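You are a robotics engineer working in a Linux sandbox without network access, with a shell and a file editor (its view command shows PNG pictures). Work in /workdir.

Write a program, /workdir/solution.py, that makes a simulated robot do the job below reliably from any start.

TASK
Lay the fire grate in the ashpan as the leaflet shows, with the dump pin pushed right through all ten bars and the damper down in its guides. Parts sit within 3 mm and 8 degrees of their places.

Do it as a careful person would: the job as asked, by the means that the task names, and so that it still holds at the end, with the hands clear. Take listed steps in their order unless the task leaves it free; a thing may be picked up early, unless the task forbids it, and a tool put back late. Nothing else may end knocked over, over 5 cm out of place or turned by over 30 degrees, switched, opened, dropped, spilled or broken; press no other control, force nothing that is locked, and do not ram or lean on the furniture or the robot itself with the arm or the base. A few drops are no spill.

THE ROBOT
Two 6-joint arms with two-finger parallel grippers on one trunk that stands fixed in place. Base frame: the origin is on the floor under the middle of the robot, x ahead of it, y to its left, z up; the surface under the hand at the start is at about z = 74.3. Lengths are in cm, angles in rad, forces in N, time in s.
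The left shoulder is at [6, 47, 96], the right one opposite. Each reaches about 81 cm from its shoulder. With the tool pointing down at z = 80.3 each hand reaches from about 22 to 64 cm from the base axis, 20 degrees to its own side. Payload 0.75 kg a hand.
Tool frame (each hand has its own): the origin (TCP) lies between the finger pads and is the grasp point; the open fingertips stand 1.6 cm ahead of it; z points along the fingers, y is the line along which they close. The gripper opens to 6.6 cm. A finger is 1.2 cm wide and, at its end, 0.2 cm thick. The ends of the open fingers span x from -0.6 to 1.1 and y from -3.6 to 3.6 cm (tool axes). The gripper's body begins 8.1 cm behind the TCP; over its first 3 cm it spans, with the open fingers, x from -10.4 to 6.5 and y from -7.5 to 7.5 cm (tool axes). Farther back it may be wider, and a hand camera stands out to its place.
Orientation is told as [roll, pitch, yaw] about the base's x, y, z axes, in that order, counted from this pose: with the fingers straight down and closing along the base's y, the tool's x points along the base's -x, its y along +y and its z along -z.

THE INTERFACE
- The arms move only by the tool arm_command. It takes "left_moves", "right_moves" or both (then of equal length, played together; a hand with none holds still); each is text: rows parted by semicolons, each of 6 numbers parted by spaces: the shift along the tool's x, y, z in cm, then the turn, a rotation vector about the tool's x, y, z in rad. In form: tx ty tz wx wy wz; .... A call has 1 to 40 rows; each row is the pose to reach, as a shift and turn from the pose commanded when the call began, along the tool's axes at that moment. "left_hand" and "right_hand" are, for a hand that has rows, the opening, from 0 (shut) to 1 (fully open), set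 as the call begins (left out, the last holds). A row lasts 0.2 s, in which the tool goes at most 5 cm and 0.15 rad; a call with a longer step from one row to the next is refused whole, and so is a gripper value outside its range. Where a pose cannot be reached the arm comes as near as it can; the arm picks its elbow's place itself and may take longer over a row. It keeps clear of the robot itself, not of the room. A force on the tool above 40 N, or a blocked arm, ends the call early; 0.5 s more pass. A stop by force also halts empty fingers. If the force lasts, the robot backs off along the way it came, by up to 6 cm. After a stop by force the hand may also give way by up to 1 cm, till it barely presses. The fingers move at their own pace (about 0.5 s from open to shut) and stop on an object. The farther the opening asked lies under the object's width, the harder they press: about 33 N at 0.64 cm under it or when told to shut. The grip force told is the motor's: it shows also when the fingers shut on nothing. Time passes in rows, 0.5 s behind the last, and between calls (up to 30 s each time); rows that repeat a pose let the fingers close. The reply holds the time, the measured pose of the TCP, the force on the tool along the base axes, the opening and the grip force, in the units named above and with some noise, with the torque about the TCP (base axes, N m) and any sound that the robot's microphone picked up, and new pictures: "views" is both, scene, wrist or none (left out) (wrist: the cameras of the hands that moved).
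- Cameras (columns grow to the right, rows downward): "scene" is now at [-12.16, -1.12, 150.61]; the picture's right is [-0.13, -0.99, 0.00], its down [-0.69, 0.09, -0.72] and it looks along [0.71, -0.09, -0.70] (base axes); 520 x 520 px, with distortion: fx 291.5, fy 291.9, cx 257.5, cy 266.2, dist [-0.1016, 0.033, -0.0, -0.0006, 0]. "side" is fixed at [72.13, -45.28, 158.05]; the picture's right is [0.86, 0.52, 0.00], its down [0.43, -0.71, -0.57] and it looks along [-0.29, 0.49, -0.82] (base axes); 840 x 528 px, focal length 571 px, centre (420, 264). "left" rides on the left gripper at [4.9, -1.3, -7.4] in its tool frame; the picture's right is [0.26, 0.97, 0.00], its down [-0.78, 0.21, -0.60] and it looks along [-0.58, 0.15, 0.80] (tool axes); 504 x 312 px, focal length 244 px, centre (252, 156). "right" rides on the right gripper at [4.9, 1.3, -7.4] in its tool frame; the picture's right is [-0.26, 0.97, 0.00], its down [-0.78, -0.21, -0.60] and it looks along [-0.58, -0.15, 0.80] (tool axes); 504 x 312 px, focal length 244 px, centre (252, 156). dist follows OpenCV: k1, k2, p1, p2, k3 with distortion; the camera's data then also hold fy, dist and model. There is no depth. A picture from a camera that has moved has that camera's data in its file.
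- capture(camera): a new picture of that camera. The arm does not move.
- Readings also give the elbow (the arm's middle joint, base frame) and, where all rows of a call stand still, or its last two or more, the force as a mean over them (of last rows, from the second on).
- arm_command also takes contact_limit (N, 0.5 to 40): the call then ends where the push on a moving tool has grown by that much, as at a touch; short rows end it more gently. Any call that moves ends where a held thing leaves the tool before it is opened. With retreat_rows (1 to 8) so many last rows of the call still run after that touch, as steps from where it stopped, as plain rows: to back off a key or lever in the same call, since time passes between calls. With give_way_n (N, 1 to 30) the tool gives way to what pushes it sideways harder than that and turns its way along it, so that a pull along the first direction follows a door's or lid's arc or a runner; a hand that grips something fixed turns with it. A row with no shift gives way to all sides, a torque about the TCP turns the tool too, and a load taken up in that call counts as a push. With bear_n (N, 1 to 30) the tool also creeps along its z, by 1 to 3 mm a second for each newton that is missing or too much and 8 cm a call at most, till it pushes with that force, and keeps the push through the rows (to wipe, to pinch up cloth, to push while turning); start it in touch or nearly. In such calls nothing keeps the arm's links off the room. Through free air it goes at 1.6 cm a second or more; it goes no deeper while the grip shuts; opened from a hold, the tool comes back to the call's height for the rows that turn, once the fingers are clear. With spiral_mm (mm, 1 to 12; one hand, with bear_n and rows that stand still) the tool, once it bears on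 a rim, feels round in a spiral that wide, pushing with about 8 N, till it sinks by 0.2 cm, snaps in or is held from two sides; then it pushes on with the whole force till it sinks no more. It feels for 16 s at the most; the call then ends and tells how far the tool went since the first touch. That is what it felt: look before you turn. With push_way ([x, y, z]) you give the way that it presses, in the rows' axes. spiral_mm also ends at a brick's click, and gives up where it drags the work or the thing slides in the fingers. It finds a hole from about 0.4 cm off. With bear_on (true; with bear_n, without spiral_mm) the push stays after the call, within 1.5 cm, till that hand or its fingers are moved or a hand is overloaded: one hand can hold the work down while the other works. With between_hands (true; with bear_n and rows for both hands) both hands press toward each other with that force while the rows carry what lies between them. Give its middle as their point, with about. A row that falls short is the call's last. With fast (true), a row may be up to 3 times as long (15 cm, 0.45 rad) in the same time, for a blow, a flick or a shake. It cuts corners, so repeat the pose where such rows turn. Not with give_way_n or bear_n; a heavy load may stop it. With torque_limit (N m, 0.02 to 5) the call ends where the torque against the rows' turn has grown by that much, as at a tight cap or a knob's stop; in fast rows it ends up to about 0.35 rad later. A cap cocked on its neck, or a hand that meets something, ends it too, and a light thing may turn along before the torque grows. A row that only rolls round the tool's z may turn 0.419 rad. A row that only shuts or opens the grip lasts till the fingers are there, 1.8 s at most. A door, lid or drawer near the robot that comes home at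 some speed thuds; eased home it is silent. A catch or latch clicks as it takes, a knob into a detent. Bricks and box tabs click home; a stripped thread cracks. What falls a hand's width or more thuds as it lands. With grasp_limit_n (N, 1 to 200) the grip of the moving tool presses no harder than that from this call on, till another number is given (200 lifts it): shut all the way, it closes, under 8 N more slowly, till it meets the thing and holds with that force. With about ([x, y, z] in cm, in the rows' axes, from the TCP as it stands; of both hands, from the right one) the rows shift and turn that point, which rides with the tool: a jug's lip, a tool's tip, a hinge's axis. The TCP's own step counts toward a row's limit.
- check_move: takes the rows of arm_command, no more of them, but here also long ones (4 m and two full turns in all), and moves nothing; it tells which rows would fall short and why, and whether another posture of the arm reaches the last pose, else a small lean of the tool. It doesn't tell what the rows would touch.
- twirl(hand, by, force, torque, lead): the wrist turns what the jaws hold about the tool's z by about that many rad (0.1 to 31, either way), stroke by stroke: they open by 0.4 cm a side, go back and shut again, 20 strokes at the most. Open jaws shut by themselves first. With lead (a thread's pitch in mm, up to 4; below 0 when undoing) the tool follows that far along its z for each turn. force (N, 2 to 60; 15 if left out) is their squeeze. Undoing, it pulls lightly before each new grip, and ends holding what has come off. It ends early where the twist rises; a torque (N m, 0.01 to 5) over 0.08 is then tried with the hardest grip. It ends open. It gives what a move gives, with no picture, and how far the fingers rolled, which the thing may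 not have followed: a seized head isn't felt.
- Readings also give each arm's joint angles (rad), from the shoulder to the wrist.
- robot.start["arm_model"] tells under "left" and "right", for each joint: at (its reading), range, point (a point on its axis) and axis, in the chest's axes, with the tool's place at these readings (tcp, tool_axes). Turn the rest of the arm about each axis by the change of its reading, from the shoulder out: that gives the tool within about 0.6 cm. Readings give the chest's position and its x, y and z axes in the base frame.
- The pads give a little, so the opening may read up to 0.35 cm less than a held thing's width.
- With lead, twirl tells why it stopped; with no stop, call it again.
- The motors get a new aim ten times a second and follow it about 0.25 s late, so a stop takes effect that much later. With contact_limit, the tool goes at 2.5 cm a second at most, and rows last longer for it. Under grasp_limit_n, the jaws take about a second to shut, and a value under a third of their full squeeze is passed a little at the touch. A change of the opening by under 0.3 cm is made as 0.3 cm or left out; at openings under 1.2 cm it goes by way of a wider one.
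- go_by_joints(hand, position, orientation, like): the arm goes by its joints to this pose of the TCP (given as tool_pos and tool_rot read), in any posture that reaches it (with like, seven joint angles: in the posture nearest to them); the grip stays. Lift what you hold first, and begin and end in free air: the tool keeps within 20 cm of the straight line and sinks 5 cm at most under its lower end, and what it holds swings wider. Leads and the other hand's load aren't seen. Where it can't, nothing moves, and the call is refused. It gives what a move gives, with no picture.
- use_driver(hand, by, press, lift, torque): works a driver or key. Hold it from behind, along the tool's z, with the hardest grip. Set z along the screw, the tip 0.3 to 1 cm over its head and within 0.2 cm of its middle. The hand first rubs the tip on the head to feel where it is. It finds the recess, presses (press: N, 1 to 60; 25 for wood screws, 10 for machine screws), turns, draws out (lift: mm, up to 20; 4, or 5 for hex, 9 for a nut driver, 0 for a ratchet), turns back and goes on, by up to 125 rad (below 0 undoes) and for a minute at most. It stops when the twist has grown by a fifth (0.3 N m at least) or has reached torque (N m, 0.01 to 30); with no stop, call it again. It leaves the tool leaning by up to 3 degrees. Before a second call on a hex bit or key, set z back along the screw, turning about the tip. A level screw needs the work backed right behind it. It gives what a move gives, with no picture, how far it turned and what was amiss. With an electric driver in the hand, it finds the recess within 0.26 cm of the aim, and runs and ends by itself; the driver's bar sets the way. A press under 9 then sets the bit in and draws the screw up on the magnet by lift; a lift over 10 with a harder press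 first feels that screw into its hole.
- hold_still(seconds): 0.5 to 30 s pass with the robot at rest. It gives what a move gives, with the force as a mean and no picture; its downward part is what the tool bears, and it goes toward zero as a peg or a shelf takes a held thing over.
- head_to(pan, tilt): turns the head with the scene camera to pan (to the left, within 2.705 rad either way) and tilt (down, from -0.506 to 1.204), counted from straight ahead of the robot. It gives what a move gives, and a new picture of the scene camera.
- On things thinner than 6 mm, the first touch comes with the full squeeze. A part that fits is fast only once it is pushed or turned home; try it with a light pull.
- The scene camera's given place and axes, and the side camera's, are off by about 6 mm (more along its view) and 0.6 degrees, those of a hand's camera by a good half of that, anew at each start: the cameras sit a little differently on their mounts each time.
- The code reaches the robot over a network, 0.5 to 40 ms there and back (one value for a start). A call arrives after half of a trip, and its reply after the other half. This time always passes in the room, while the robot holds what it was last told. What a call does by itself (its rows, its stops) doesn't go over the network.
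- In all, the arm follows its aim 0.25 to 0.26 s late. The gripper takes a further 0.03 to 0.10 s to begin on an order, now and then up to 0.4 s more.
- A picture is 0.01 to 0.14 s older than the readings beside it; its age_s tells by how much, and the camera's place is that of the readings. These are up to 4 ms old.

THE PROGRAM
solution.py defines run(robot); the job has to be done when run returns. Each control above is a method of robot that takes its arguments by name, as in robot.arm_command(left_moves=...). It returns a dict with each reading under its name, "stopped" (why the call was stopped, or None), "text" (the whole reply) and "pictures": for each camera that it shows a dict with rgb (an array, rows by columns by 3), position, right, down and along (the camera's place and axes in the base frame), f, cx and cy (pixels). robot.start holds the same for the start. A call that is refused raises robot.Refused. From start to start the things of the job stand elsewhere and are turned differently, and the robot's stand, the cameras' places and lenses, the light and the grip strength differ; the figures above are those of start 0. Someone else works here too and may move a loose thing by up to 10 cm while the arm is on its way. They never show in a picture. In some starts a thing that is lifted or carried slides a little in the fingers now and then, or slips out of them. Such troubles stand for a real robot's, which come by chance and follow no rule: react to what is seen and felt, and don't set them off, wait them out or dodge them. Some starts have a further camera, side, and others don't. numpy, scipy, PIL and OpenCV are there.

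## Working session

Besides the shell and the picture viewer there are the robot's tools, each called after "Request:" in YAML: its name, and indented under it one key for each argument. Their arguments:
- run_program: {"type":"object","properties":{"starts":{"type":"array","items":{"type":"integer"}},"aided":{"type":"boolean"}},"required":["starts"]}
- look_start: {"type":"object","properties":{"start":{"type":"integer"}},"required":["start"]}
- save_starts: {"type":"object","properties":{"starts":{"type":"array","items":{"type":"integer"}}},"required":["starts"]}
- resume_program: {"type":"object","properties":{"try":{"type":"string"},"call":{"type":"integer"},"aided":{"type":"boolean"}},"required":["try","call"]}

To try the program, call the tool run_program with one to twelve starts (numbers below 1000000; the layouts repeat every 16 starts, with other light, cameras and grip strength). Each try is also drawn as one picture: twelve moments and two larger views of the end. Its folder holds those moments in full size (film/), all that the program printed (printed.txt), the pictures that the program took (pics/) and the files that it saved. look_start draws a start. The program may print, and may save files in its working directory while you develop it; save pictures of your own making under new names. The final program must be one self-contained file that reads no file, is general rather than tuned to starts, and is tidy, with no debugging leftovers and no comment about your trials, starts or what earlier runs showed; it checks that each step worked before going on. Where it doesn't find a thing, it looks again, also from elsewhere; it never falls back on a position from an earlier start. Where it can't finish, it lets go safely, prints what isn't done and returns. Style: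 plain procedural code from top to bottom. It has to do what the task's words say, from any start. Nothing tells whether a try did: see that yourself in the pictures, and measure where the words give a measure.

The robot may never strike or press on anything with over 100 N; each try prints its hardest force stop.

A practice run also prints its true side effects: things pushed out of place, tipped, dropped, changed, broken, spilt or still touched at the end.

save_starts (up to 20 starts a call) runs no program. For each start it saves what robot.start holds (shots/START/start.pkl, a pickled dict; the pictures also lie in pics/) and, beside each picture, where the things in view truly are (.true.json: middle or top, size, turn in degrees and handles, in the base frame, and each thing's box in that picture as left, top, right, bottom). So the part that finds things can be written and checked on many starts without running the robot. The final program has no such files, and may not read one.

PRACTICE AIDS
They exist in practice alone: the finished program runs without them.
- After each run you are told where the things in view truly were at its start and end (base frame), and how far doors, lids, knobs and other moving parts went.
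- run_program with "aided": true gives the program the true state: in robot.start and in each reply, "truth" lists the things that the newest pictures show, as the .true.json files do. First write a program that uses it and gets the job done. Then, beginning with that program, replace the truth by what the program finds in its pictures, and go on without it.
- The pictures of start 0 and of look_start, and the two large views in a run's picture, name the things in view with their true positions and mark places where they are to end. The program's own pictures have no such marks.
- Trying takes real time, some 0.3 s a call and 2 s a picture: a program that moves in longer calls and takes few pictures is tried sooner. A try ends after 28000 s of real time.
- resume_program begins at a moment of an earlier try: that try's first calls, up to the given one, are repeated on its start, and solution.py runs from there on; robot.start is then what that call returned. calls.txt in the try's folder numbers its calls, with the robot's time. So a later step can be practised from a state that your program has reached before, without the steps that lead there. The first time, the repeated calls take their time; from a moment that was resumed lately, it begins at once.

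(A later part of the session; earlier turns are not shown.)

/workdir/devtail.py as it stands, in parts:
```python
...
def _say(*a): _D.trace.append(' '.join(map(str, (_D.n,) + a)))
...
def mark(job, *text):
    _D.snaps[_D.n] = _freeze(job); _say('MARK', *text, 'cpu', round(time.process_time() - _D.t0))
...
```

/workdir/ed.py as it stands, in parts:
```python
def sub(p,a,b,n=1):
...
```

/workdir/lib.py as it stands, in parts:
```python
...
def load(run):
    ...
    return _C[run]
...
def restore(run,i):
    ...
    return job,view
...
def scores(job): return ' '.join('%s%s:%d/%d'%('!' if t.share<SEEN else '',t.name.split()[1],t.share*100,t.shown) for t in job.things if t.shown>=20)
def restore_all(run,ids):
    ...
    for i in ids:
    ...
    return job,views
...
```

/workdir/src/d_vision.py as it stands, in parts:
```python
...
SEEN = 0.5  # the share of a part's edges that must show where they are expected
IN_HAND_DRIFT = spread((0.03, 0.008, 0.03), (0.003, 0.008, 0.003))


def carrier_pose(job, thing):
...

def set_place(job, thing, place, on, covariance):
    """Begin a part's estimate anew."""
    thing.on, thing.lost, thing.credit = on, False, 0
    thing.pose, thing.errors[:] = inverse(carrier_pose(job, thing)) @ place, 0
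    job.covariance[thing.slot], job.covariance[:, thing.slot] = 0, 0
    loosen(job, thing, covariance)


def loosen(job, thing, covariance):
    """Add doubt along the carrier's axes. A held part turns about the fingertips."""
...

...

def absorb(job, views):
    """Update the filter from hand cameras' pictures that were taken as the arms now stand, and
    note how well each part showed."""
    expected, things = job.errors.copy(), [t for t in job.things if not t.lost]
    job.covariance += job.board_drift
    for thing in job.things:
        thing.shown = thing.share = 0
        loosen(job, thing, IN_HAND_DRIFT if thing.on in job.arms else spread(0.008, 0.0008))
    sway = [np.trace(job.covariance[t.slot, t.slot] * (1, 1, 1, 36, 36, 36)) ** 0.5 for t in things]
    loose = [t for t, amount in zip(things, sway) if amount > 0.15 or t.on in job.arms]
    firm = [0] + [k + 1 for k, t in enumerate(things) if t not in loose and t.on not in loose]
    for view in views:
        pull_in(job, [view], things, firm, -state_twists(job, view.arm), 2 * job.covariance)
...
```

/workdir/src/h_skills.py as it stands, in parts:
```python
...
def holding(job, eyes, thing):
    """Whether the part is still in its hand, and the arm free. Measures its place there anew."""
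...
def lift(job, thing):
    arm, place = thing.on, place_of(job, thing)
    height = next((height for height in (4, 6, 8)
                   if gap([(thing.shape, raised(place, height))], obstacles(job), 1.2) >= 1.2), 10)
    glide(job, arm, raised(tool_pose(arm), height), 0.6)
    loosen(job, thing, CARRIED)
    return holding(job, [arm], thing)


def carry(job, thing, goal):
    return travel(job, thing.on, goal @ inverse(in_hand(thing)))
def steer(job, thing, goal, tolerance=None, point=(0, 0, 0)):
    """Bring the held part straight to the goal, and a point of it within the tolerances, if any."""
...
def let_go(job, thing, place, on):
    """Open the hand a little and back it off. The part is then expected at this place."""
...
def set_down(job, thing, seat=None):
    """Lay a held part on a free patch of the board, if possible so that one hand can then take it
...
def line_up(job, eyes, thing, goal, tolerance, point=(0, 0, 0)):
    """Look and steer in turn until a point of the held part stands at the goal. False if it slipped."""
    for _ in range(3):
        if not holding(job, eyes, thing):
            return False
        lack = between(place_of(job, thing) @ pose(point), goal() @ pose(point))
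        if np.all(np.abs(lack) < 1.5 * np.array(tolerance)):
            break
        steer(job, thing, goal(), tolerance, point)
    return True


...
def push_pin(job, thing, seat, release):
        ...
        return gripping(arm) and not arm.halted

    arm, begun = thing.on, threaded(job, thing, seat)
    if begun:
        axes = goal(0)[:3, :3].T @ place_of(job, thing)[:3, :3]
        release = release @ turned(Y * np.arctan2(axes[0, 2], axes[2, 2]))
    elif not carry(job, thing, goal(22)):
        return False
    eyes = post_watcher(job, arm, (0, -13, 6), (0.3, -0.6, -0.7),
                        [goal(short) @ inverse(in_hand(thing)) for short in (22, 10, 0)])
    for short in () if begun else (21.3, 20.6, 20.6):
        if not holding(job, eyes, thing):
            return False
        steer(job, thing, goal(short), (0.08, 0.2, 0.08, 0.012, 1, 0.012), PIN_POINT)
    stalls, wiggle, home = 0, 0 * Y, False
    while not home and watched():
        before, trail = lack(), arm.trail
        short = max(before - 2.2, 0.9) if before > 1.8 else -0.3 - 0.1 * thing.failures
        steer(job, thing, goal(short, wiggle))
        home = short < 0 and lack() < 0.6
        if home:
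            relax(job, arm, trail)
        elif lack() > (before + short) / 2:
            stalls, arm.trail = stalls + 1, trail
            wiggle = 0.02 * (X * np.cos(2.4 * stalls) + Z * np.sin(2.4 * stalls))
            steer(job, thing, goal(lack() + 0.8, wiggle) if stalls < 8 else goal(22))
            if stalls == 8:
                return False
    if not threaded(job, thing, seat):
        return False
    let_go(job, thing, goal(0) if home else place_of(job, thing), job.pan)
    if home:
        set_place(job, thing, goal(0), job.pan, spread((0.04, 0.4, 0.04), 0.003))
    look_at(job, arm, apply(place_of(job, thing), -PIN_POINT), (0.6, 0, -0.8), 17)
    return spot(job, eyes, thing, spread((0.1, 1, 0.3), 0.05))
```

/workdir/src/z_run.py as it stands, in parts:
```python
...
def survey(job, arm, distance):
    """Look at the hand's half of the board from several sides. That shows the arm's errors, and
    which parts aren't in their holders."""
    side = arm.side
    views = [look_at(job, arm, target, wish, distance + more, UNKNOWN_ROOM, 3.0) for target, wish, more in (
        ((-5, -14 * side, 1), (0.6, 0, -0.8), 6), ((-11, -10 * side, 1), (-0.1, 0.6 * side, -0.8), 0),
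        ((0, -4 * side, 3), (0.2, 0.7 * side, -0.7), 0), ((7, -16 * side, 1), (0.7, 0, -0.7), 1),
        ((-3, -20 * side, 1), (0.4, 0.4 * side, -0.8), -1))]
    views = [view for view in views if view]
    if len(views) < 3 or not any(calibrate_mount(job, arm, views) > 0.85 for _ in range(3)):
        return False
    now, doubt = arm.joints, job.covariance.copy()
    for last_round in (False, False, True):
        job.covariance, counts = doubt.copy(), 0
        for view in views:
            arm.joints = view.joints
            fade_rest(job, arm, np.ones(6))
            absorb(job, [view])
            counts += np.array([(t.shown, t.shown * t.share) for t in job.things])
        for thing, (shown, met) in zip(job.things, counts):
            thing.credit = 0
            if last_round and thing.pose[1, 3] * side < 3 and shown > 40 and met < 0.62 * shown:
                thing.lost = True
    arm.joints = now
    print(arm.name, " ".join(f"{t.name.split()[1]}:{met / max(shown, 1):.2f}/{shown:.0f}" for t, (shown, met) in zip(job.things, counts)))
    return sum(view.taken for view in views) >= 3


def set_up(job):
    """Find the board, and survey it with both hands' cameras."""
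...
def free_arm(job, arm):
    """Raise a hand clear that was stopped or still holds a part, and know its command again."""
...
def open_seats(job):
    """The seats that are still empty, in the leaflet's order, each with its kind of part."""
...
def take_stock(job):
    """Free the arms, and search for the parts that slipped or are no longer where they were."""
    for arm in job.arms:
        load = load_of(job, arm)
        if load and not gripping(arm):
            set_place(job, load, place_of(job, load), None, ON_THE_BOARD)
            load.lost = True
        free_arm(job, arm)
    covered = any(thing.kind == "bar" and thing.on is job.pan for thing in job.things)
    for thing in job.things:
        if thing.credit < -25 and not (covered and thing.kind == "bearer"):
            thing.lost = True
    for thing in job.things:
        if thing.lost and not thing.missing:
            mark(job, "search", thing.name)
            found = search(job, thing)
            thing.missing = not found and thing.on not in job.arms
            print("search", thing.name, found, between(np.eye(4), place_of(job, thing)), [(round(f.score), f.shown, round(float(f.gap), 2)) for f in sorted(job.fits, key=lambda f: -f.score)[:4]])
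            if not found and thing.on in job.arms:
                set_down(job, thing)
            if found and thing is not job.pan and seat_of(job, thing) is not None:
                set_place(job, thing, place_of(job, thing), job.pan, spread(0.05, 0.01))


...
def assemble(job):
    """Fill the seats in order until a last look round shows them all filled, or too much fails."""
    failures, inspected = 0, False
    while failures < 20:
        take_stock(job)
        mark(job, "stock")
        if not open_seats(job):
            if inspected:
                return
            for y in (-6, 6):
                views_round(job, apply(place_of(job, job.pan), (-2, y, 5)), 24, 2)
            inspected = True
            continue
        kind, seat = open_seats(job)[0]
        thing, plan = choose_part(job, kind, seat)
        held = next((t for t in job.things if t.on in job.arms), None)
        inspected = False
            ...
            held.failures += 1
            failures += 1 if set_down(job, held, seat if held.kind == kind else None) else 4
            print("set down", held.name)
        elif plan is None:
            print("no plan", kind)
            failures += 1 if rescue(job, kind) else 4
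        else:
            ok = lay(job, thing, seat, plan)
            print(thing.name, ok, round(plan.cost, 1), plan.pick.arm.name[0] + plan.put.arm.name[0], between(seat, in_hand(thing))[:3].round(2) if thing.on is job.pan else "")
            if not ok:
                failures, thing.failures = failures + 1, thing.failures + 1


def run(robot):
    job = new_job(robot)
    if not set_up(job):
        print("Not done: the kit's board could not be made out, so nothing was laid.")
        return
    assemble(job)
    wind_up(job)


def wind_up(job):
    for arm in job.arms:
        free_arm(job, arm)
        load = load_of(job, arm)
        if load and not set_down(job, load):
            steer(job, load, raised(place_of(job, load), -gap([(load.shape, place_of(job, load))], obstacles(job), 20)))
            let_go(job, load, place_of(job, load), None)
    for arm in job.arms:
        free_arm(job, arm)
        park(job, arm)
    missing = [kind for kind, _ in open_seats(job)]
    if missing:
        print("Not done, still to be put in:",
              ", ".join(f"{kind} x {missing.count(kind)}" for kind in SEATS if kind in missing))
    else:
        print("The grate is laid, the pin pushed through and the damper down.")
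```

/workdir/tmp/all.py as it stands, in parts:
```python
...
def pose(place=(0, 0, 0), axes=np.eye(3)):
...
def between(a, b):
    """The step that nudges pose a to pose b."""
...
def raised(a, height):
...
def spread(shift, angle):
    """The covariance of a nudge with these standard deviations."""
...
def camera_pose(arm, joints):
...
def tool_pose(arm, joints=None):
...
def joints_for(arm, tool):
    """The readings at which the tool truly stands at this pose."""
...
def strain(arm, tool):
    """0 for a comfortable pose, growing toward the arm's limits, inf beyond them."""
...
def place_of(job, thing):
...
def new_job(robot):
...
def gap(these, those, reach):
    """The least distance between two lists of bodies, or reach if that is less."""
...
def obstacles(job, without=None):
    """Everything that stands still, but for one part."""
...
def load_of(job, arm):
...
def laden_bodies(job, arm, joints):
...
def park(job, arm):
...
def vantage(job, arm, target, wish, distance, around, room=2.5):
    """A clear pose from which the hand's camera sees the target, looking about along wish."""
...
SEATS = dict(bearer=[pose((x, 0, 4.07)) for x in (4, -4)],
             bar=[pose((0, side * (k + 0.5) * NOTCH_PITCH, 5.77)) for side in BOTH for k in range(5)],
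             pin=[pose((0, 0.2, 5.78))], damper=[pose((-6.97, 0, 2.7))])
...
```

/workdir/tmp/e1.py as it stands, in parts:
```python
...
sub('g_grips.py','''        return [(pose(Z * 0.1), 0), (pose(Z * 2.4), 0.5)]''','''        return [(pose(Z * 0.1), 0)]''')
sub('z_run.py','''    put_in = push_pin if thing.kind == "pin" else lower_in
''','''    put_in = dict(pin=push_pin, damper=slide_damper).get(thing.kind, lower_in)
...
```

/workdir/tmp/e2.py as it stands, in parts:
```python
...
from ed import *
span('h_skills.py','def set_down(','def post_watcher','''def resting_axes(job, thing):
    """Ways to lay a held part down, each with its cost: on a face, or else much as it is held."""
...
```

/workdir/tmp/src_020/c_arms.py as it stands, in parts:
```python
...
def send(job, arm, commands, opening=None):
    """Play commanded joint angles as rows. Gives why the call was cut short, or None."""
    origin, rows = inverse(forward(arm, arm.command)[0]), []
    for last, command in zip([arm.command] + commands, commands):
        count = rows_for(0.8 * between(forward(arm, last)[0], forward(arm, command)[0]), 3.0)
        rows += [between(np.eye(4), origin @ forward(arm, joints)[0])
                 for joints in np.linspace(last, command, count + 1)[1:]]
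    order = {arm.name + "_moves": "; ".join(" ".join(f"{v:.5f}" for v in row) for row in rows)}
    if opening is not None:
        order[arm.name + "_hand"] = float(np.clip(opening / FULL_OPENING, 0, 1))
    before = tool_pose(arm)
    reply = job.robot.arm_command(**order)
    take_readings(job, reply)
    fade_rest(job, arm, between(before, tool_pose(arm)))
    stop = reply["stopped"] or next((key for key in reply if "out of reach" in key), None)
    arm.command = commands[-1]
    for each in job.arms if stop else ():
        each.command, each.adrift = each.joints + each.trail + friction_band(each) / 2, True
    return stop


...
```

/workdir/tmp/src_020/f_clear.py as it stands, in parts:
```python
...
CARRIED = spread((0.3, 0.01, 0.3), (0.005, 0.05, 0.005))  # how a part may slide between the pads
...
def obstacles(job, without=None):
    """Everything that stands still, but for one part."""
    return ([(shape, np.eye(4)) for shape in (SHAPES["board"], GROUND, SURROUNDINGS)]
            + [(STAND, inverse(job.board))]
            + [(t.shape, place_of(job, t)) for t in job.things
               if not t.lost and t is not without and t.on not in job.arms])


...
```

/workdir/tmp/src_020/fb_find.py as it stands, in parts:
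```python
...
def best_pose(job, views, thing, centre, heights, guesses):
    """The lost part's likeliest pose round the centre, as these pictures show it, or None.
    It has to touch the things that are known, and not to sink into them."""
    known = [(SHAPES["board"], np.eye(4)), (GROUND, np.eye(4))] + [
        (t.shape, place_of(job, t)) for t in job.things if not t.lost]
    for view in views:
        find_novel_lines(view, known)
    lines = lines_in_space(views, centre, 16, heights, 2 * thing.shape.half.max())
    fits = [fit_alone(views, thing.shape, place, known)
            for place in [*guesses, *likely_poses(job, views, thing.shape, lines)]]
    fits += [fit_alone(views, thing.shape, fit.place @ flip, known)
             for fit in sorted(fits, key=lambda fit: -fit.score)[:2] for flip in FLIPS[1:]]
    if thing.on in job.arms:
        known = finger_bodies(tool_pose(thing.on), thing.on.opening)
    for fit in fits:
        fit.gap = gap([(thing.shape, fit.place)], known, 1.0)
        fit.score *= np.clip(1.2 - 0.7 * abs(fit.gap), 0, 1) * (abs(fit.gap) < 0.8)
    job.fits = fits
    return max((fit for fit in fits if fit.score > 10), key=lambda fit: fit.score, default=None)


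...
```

View /workdir/tmp/m.png

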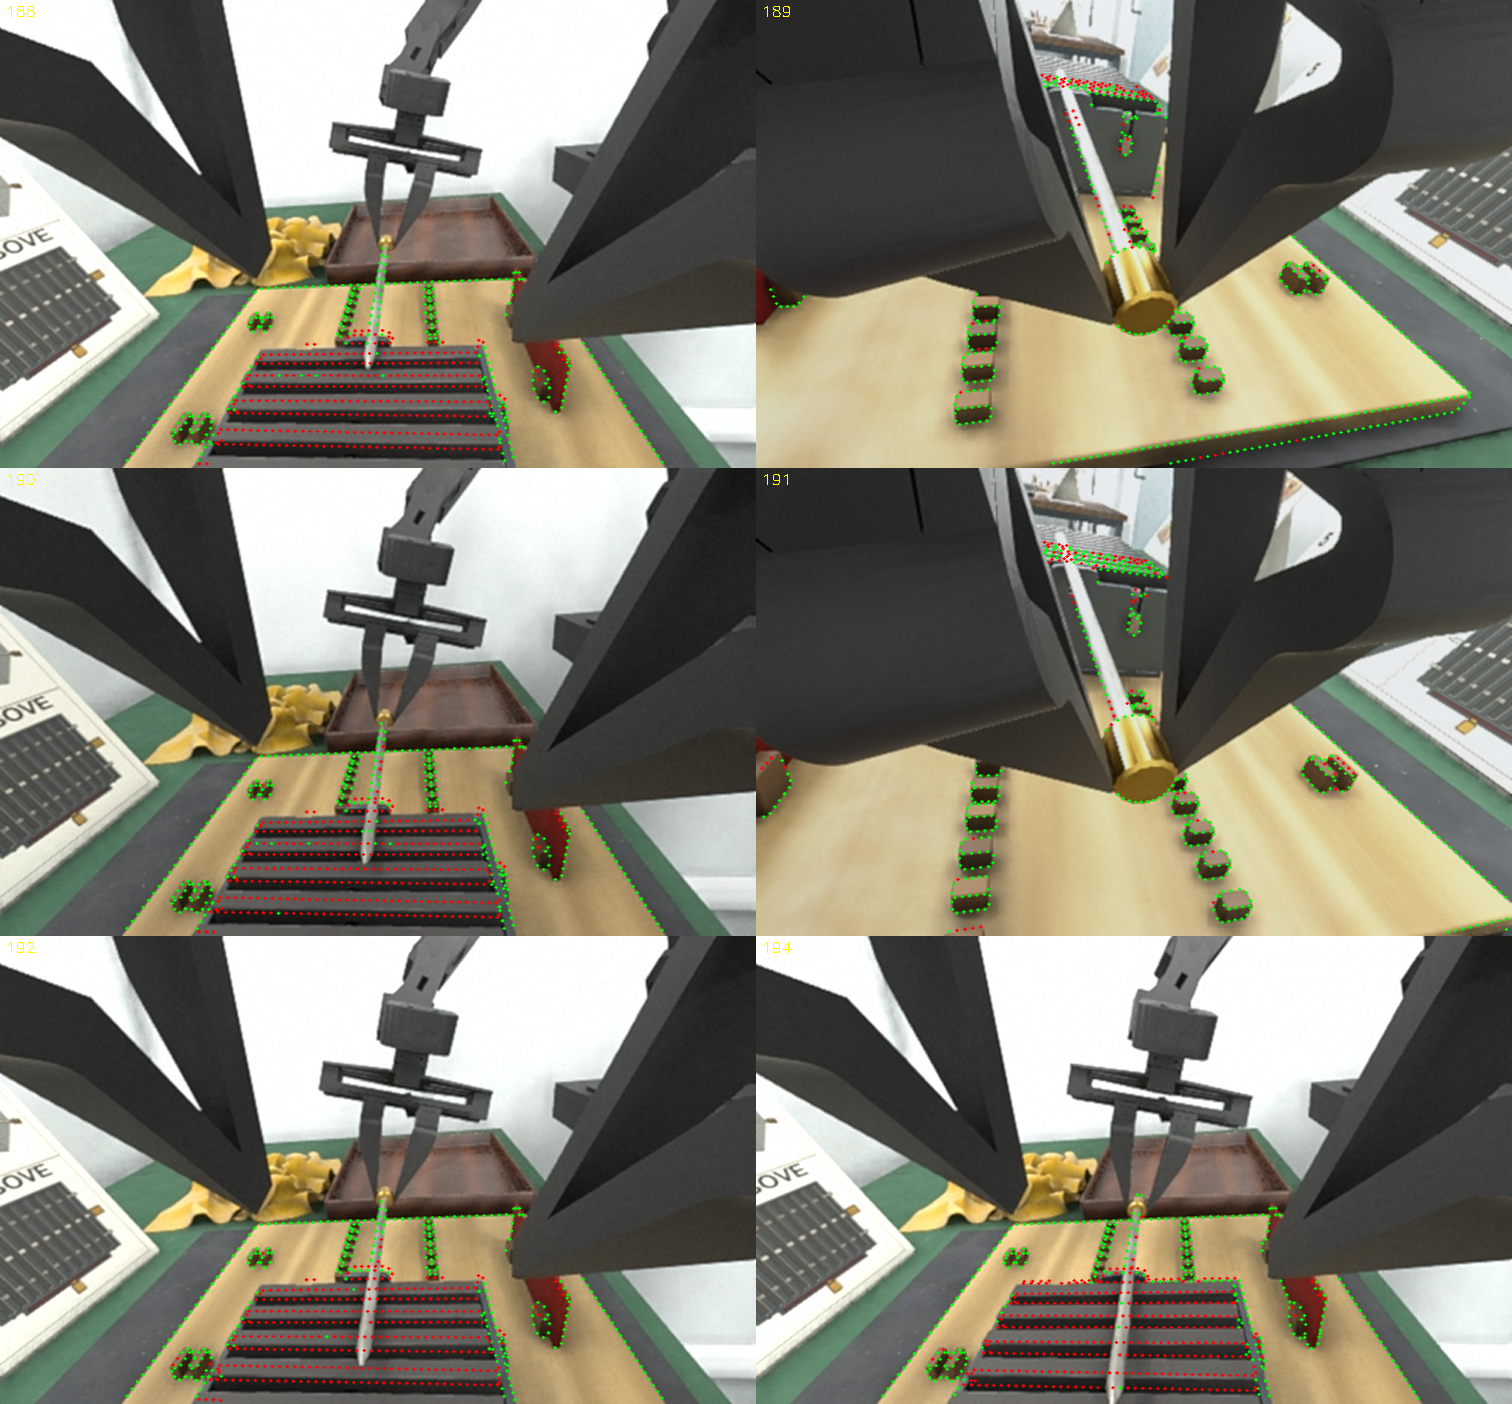

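```bash
cd /workdir; for r in runs/022_start{2,4,8,9,14}; do echo $r; grep -A12 "push_pin/holding/spot LOOK" $r/trace.txt | grep "held pin" | head -3 | sed 's/change.*truth/truth/' | cut -c1-150; grep "push_pin/steer/glide" $r/trace.txt | awk -F'miss' '{print $2}' | cut -d']' -f1 | tr -d '[' | awk '{printf "%s ", $2} END {print ""}'; done; cat > w4.py <<'EOF'
from lib import *
for run in ('022_start14','022_start4','022_start2'):
    D=load(run); i=[k for k,V in enumerate(D['views']) if V['state']['things'][13]['on']=='right' and V['arm']=='left'][0]
    job,view=restore(run,i); arm,w=job.arms; thing=job.things[13]
    print(run,'camera was',camera_pose(w,w.joints)[:3,3])
    seat=SEATS['pin'][0]; now=place_of(job,thing)
    tools=[pose(Y*s)@tool_pose(arm) for s in (0,11,22)]
    around = obstacles(job) + [body for tool in tools for body in laden_bodies(job, arm, joints_for(arm, tool))]
    for target,wish in (((0,-13,6),(0.8,-0.25,-0.55)),((0,-11,6),(0.8,-0.3,-0.4)),((0,-11,6),(0.9,-0.1,-0.4)),((0,-11,6),(-0.6,-0.4,-0.7))):
        for d in (27,32,38):
            post=vantage(job,w,np.array(target,float),wish,d,around,3.5)
            if post is not None: print('   ',wish,d,(post@w.mount)[:3,3],strain(w,post)); break
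        else: print('   ',wish,None)
EOF
python w4.py
```

```text
runs/022_start2
392       held pin 13 at [ -0.067 -22.039   5.499  -0.022  -0.249  -0.014] truth-est [ 0.07  0.24 -0.2 ]
397       held pin 13 at [  0.172 -21.005   5.809  -0.005  -0.273   0.004] truth-est [ 0.03  0.21 -0.21]
401       held pin 13 at [  0.002 -20.399   5.814  -0.     -0.258   0.001] truth-est [-0.    0.3  -0.11]
0.08 0.01 -0.05 0.12 0.04 -0.06 0.09 -0.02 0.05 -0.01 0.16 -0.05 0.67 
runs/022_start4
399       held pin 13 at [  0.464 -22.059   5.582  -0.024  -0.008  -0.014] change [ 0.146 -0.033  0.14   0.003  0.023  0.002] 
402       held pin 13 at [  0.067 -21.158   5.692  -0.008   0.001  -0.003] change [ 0.071 -0.013  0.05   0.002  0.01   0.001] 
405       held pin 13 at [  0.056 -20.446   5.798  -0.001  -0.005  -0.001] change [ 0.022 -0.009  0.012  0.001  0.003  0.   ] 
0.01 0.02 -0. 0.02 -0.05 0.03 0.03 -0.05 0.08 0.1 -0.08 -0.03 0.53 
runs/022_start8
358       held pin 13 at [  0.102 -21.786   5.725   0.011   0.262  -0.014] change [-0.042  0.007 -0.025  0.001 -0.009 -0.   ] 
364       held pin 13 at [  0.002 -21.268   5.747  -0.002   0.269  -0.002] change [ 0.005  0.001 -0.016  0.001 -0.     0.   ] 
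371       held pin 13 at [ -0.026 -20.427   5.742   0.005   0.25    0.006] change [-0.015  0.001 -0.001  0.     0.     0.   ] 
-0.11 -0.11 0.08 1.72 -0.06 1.47 -0.03 -0.02 0.12 -0.05 -0.12 0.11 0.01 0.13 -0.07 0.32 0.55 
runs/022_start9
351       held pin 13 at [  0.013 -22.037   5.873  -0.014  -0.266  -0.005] change [ 0.118 -0.002  0.002 -0.001  0.013  0.   ] 
358       held pin 13 at [  0.064 -20.963   5.774  -0.     -0.271   0.006] change [ 0.01  -0.002 -0.027 -0.001  0.002  0.   ] 
361       held pin 13 at [  0.034 -20.452   5.803  -0.002  -0.261  -0.003] change [ 0.006 -0.007  0.001 -0.001  0.001  0.001] 
0.02 0.04 -0.09 0.08 0.01 0.03 -0.06 -0.05 0.12 -0.06 -0.03 0.02 0.7 
runs/022_start14
340       held pin 13 at [  0.049 -22.059   5.944  -0.     -0.264  -0.017] truth-est [ 0.15  0.26 -0.34]
344       held pin 13 at [ -0.14  -21.115   5.709  -0.01   -0.26   -0.012] truth-est [ 0.14  0.21 -0.31]
349       held pin 13 at [ -0.05  -20.356   5.782  -0.003  -0.266  -0.002] truth-est [ 0.05  0.26 -0.28]
-0.01 0.05 -0.13 1.45 -0.1 1.48 0.04 1.31 -0.01 0.03 0.05 0.09 -0.02 0.01 0. 0.06 0.05 0.28 0.53 0.08 -0.02 -0.13 1.57 -0.03 0.07 0.01 0.04 -0.03 -0.04 0.04 0.03 0.07 -0. 0.38 
022_start14 camera was [-3.496  9.454 20.68 ]
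    (0.8, -0.25, -0.55) 27 [-23.01   -3.321  16.29 ] 0
    (0.8, -0.3, -0.4) 27 [-23.01   -1.321  16.29 ] 0
    (0.9, -0.1, -0.4) 27 [-24.731  -7.606  16.29 ] 0
    (-0.6, -0.4, -0.7) 27 [ 6.367  9.354 22.558] 0
022_start4 camera was [-14.345   3.248  22.254]
    (0.8, -0.25, -0.55) 27 [-21.393  -5.855  20.842] 0
    (0.8, -0.3, -0.4) 27 [-23.24   -2.369  16.696] 0
    (0.9, -0.1, -0.4) 27 [-24.682  -8.678  16.696] 0
    (-0.6, -0.4, -0.7) 27 [-0.204 10.543 22.275] 0
022_start2 camera was [-17.563   1.16   20.73 ]
    (0.8, -0.25, -0.55) 27 [-22.928  -3.171  16.33 ] 0
    (0.8, -0.3, -0.4) 27 [-22.928  -1.171  16.33 ] 0
    (0.9, -0.1, -0.4) 27 [-24.75   -7.813  16.309] 0.2597970147111146
    (-0.6, -0.4, -0.7) 27 [ 3.551 12.787 18.27 ] 0
```

```bash
cd /workdir; python - <<'EOF'
from ed import *
sub('h_skills.py','''(0, -13, 6), (0.3, -0.6, -0.7),''','''(0, -11, 6), (0.8, -0.3, -0.4),''')
sub('h_skills.py','''        short = max(before - 2.2, 0.9) if before > 1.8 else -0.3 - 0.1 * thing.failures
''','''        stride = 1.5 if before > 18 else 2.2
        short = max(before - stride, 0.9) if before > 1.8 else -0.3 - 0.1 * thing.failures
''')
sub('h_skills.py','''            if stalls == 8:
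                return False
''','''            loosen(job, thing, CARRIED)
            loosen(job, job.pan, PUSHED / 4)
            if stalls == 8:
                return False
''')
sub('d_vision.py','''IN_HAND_DRIFT = spread((0.03, 0.008, 0.03), (0.003, 0.008, 0.003))
''','''IN_HAND_DRIFT = spread((0.03, 0.008, 0.03), (0.003, 0.008, 0.003))
PUSHED = spread((0.5, 0.5, 0), (0, 0, 0.04))
''')
sub('d_vision.py','''def set_place(''','''def located(job):
    """The parts whose places are known."""
    return [t for t in job.things if not (t.lost or t.on is job.pan and job.pan.lost)]


def set_place(''')
sub('d_vision.py','''def absorb(job, views):
    """Update the filter from hand cameras' pictures that were taken as the arms now stand, and
    note how well each part showed."""
    expected, things = job.errors.copy(), [t for t in job.things if not t.lost]
''','''def update(job, views):
    """Update the filter from hand cameras' pictures that were taken as the arms now stand, and
    note how well each part showed."""
    expected, things = job.errors.copy(), located(job)
''')
s=open('src/d_vision.py').read()
open('src/d_vision.py','w').write(s.rstrip('\n')+'''


def absorb(job, views, doubts=()):
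    """Update the filter, with more doubt about some parts. If the pan and what lies in it don't
    show where they were, see whether they show clearly better a little way off."""
    def grate_share(more):
        job.errors[:], job.covariance = errors, covariance.copy()
        for thing, credit in zip(job.things, credits):
            thing.credit = credit
        for thing, doubt in [*doubts, (job.pan, more * PUSHED)]:
            loosen(job, thing, doubt)
        update(job, views)
        grate = [t for t in job.things if t is job.pan or t.on is job.pan]
        return (20 + sum(t.share * t.shown for t in grate)) / (20 + sum(t.shown for t in grate))

    errors, covariance, credits = job.errors.copy(), job.covariance, [t.credit for t in job.things]
    share = grate_share(0)
    if share < SEEN + 0.05 and grate_share(1) < max(share + 0.2, SEEN + 0.15):
        grate_share(0)


''')
sub('d_vision.py','def absorb(job, views, doubts=()):\n    """Update the filter, with more doubt about some parts. If the pan and what lies in it don\'t\n    show where they were, see whether they show clearly better a little way off."""','def absorb(job, views):\n    """Update the filter. If the pan and what lies in it don\'t show where they were, see whether\n    they show clearly better a little way off."""')
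sub('d_vision.py','''        for thing, doubt in [*doubts, (job.pan, more * PUSHED)]:
            loosen(job, thing, doubt)
''','''        loosen(job, job.pan, more * PUSHED)
''')
sub('f_clear.py','''            + [(t.shape, place_of(job, t)) for t in job.things
               if not t.lost and t is not without and t.on not in job.arms])''','''            + [(t.shape, place_of(job, t)) for t in located(job)
               if t is not without and t.on not in job.arms])''')
sub('fb_find.py','''        (t.shape, place_of(job, t)) for t in job.things if not t.lost]''','''        (t.shape, place_of(job, t)) for t in located(job)]''')
EOF
cat > w5.py <<'EOF'
from lib import *
run=sys.argv[1]
for a in sys.argv[2:]:
    ids=list(map(int,a.split(',')))
    job,views=restore_all(run,ids); t0=time.time(); absorb(job,views)
    print(ids,scores(job),between(np.eye(4),place_of(job,job.pan)),round(time.time()-t0,1))
EOF
python w5.py 022_start14 180,181 182,183 188,189 194,195 178,179
```

```text
[180, 181] 0:95/89 3:97/41 4:93/83 5:94/77 6:93/72 7:82/86 13:78/70 14:95/22 [ 0.051  0.417 -0.012 -0.    -0.     0.002] 1.7
[182, 183] 0:94/92 3:97/41 4:93/83 5:96/77 6:97/69 7:87/80 13:73/71 14:90/22 [ 0.052  0.434 -0.012 -0.    -0.     0.002] 1.4
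[188, 189] 0:90/88 3:97/43 4:93/83 5:85/88 6:84/98 7:78/89 13:86/66 14:87/24 [ 0.046  0.448 -0.014 -0.     0.     0.002] 1.8
[194, 195] 0:57/105 !3:29/72 4:53/114 5:65/105 6:64/100 !7:45/94 13:75/54 14:89/28 [ 0.051 -0.005 -0.049 -0.001 -0.    -0.007] 0.8
[178, 179] 0:93/77 3:97/44 4:95/81 5:96/75 6:96/66 7:90/61 13:95/69 14:95/21 [ 0.038 -0.052 -0.01  -0.    -0.    -0.008] 0.7
```

```bash
cd /workdir; python - <<'EOF'
from ed import *
sub('d_vision.py','''    if share < SEEN + 0.05 and grate_share(1) < max(share + 0.2, SEEN + 0.15):
        grate_share(0)
''','''    if share < SEEN + 0.05 and grate_share(1) < max(share + 0.2, SEEN + 0.15):
        grate_share(0)
        job.pan.credit -= 30 * (share < SEEN - 0.1)
''')
sub('d_vision.py','''IN_HAND_DRIFT =''','''DISCREDITED = -25  # a part counts as gone when so many more of its edges failed to show than did
IN_HAND_DRIFT =''')
sub('h_skills.py','''        if not holding(job, eyes, thing):
            return False
        lack = between(''','''        if not holding(job, eyes, thing) or job.pan.credit < DISCREDITED:
            return False
        lack = between(''')
sub('h_skills.py','''    for short in () if begun else (21.3, 20.6, 20.6):
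        if not holding(job, eyes, thing):
            return False
''','''    for short in () if begun else (21.3, 20.6, 20.6):
        if not holding(job, eyes, thing) or job.pan.credit < DISCREDITED:
            return False
''')
sub('z_run.py','''        if thing.credit < -25 and not (covered and thing.kind == "bearer"):
            thing.lost = True
''','''        if thing.on is job.pan and (job.pan.lost or covered and thing.kind == "bearer"):
            thing.credit = 0
        thing.lost |= bool(thing.credit < DISCREDITED)
''')
sub('c_arms.py','''    reply = job.robot.arm_command(**order)
''','''    try:
        reply = job.robot.arm_command(**order)
    except job.robot.Refused:
        return "refused"
''')
s=open('src/z_run.py').read()
i=s.index('def run(robot)')
open('src/z_run.py','w').write(s[:i]+'''def wind_up(job):
    """Put down whatever is still held, take the hands away, and tell how the job stands."""
    for arm in job.arms:
        free_arm(job, arm)
        load = load_of(job, arm)
        if load and not set_down(job, load):
            drop = gap([(load.shape, place_of(job, load))], obstacles(job), 20)
            steer(job, load, raised(place_of(job, load), -drop))
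            let_go(job, load, place_of(job, load), None)
    for arm in job.arms:
        free_arm(job, arm)
        park(job, arm)
    missing = [kind for kind, _ in open_seats(job)]
    if missing:
        print("Not done, still to be put in:",
              ", ".join(f"{kind} x {missing.count(kind)}" for kind in SEATS if kind in missing))
    else:
        print("The grate is laid, the pin pushed through and the damper down.")


def run(robot):
    job = new_job(robot)
    if not set_up(job):
        print("Not done: the kit's board could not be made out, so nothing was laid.")
        return
    assemble(job)
    wind_up(job)


''')
sub('z_run.py','''        mark(job, "stock")
''','''        mark(job, "stock")
        if job.pan.lost:
            return
''')
sub('z_run.py','''    print(arm.name, " ".join(''','''    _say(arm.name, " ".join(''')
sub('z_run.py','''            print(thing.name, ok, round(plan.cost, 1)''','''            (_say if ok else print)(thing.name, ok, round(plan.cost, 1)''')
EOF
echo '_say = lambda *a: None' >> lib.py; ./build.sh
```

```text
(no output)
```

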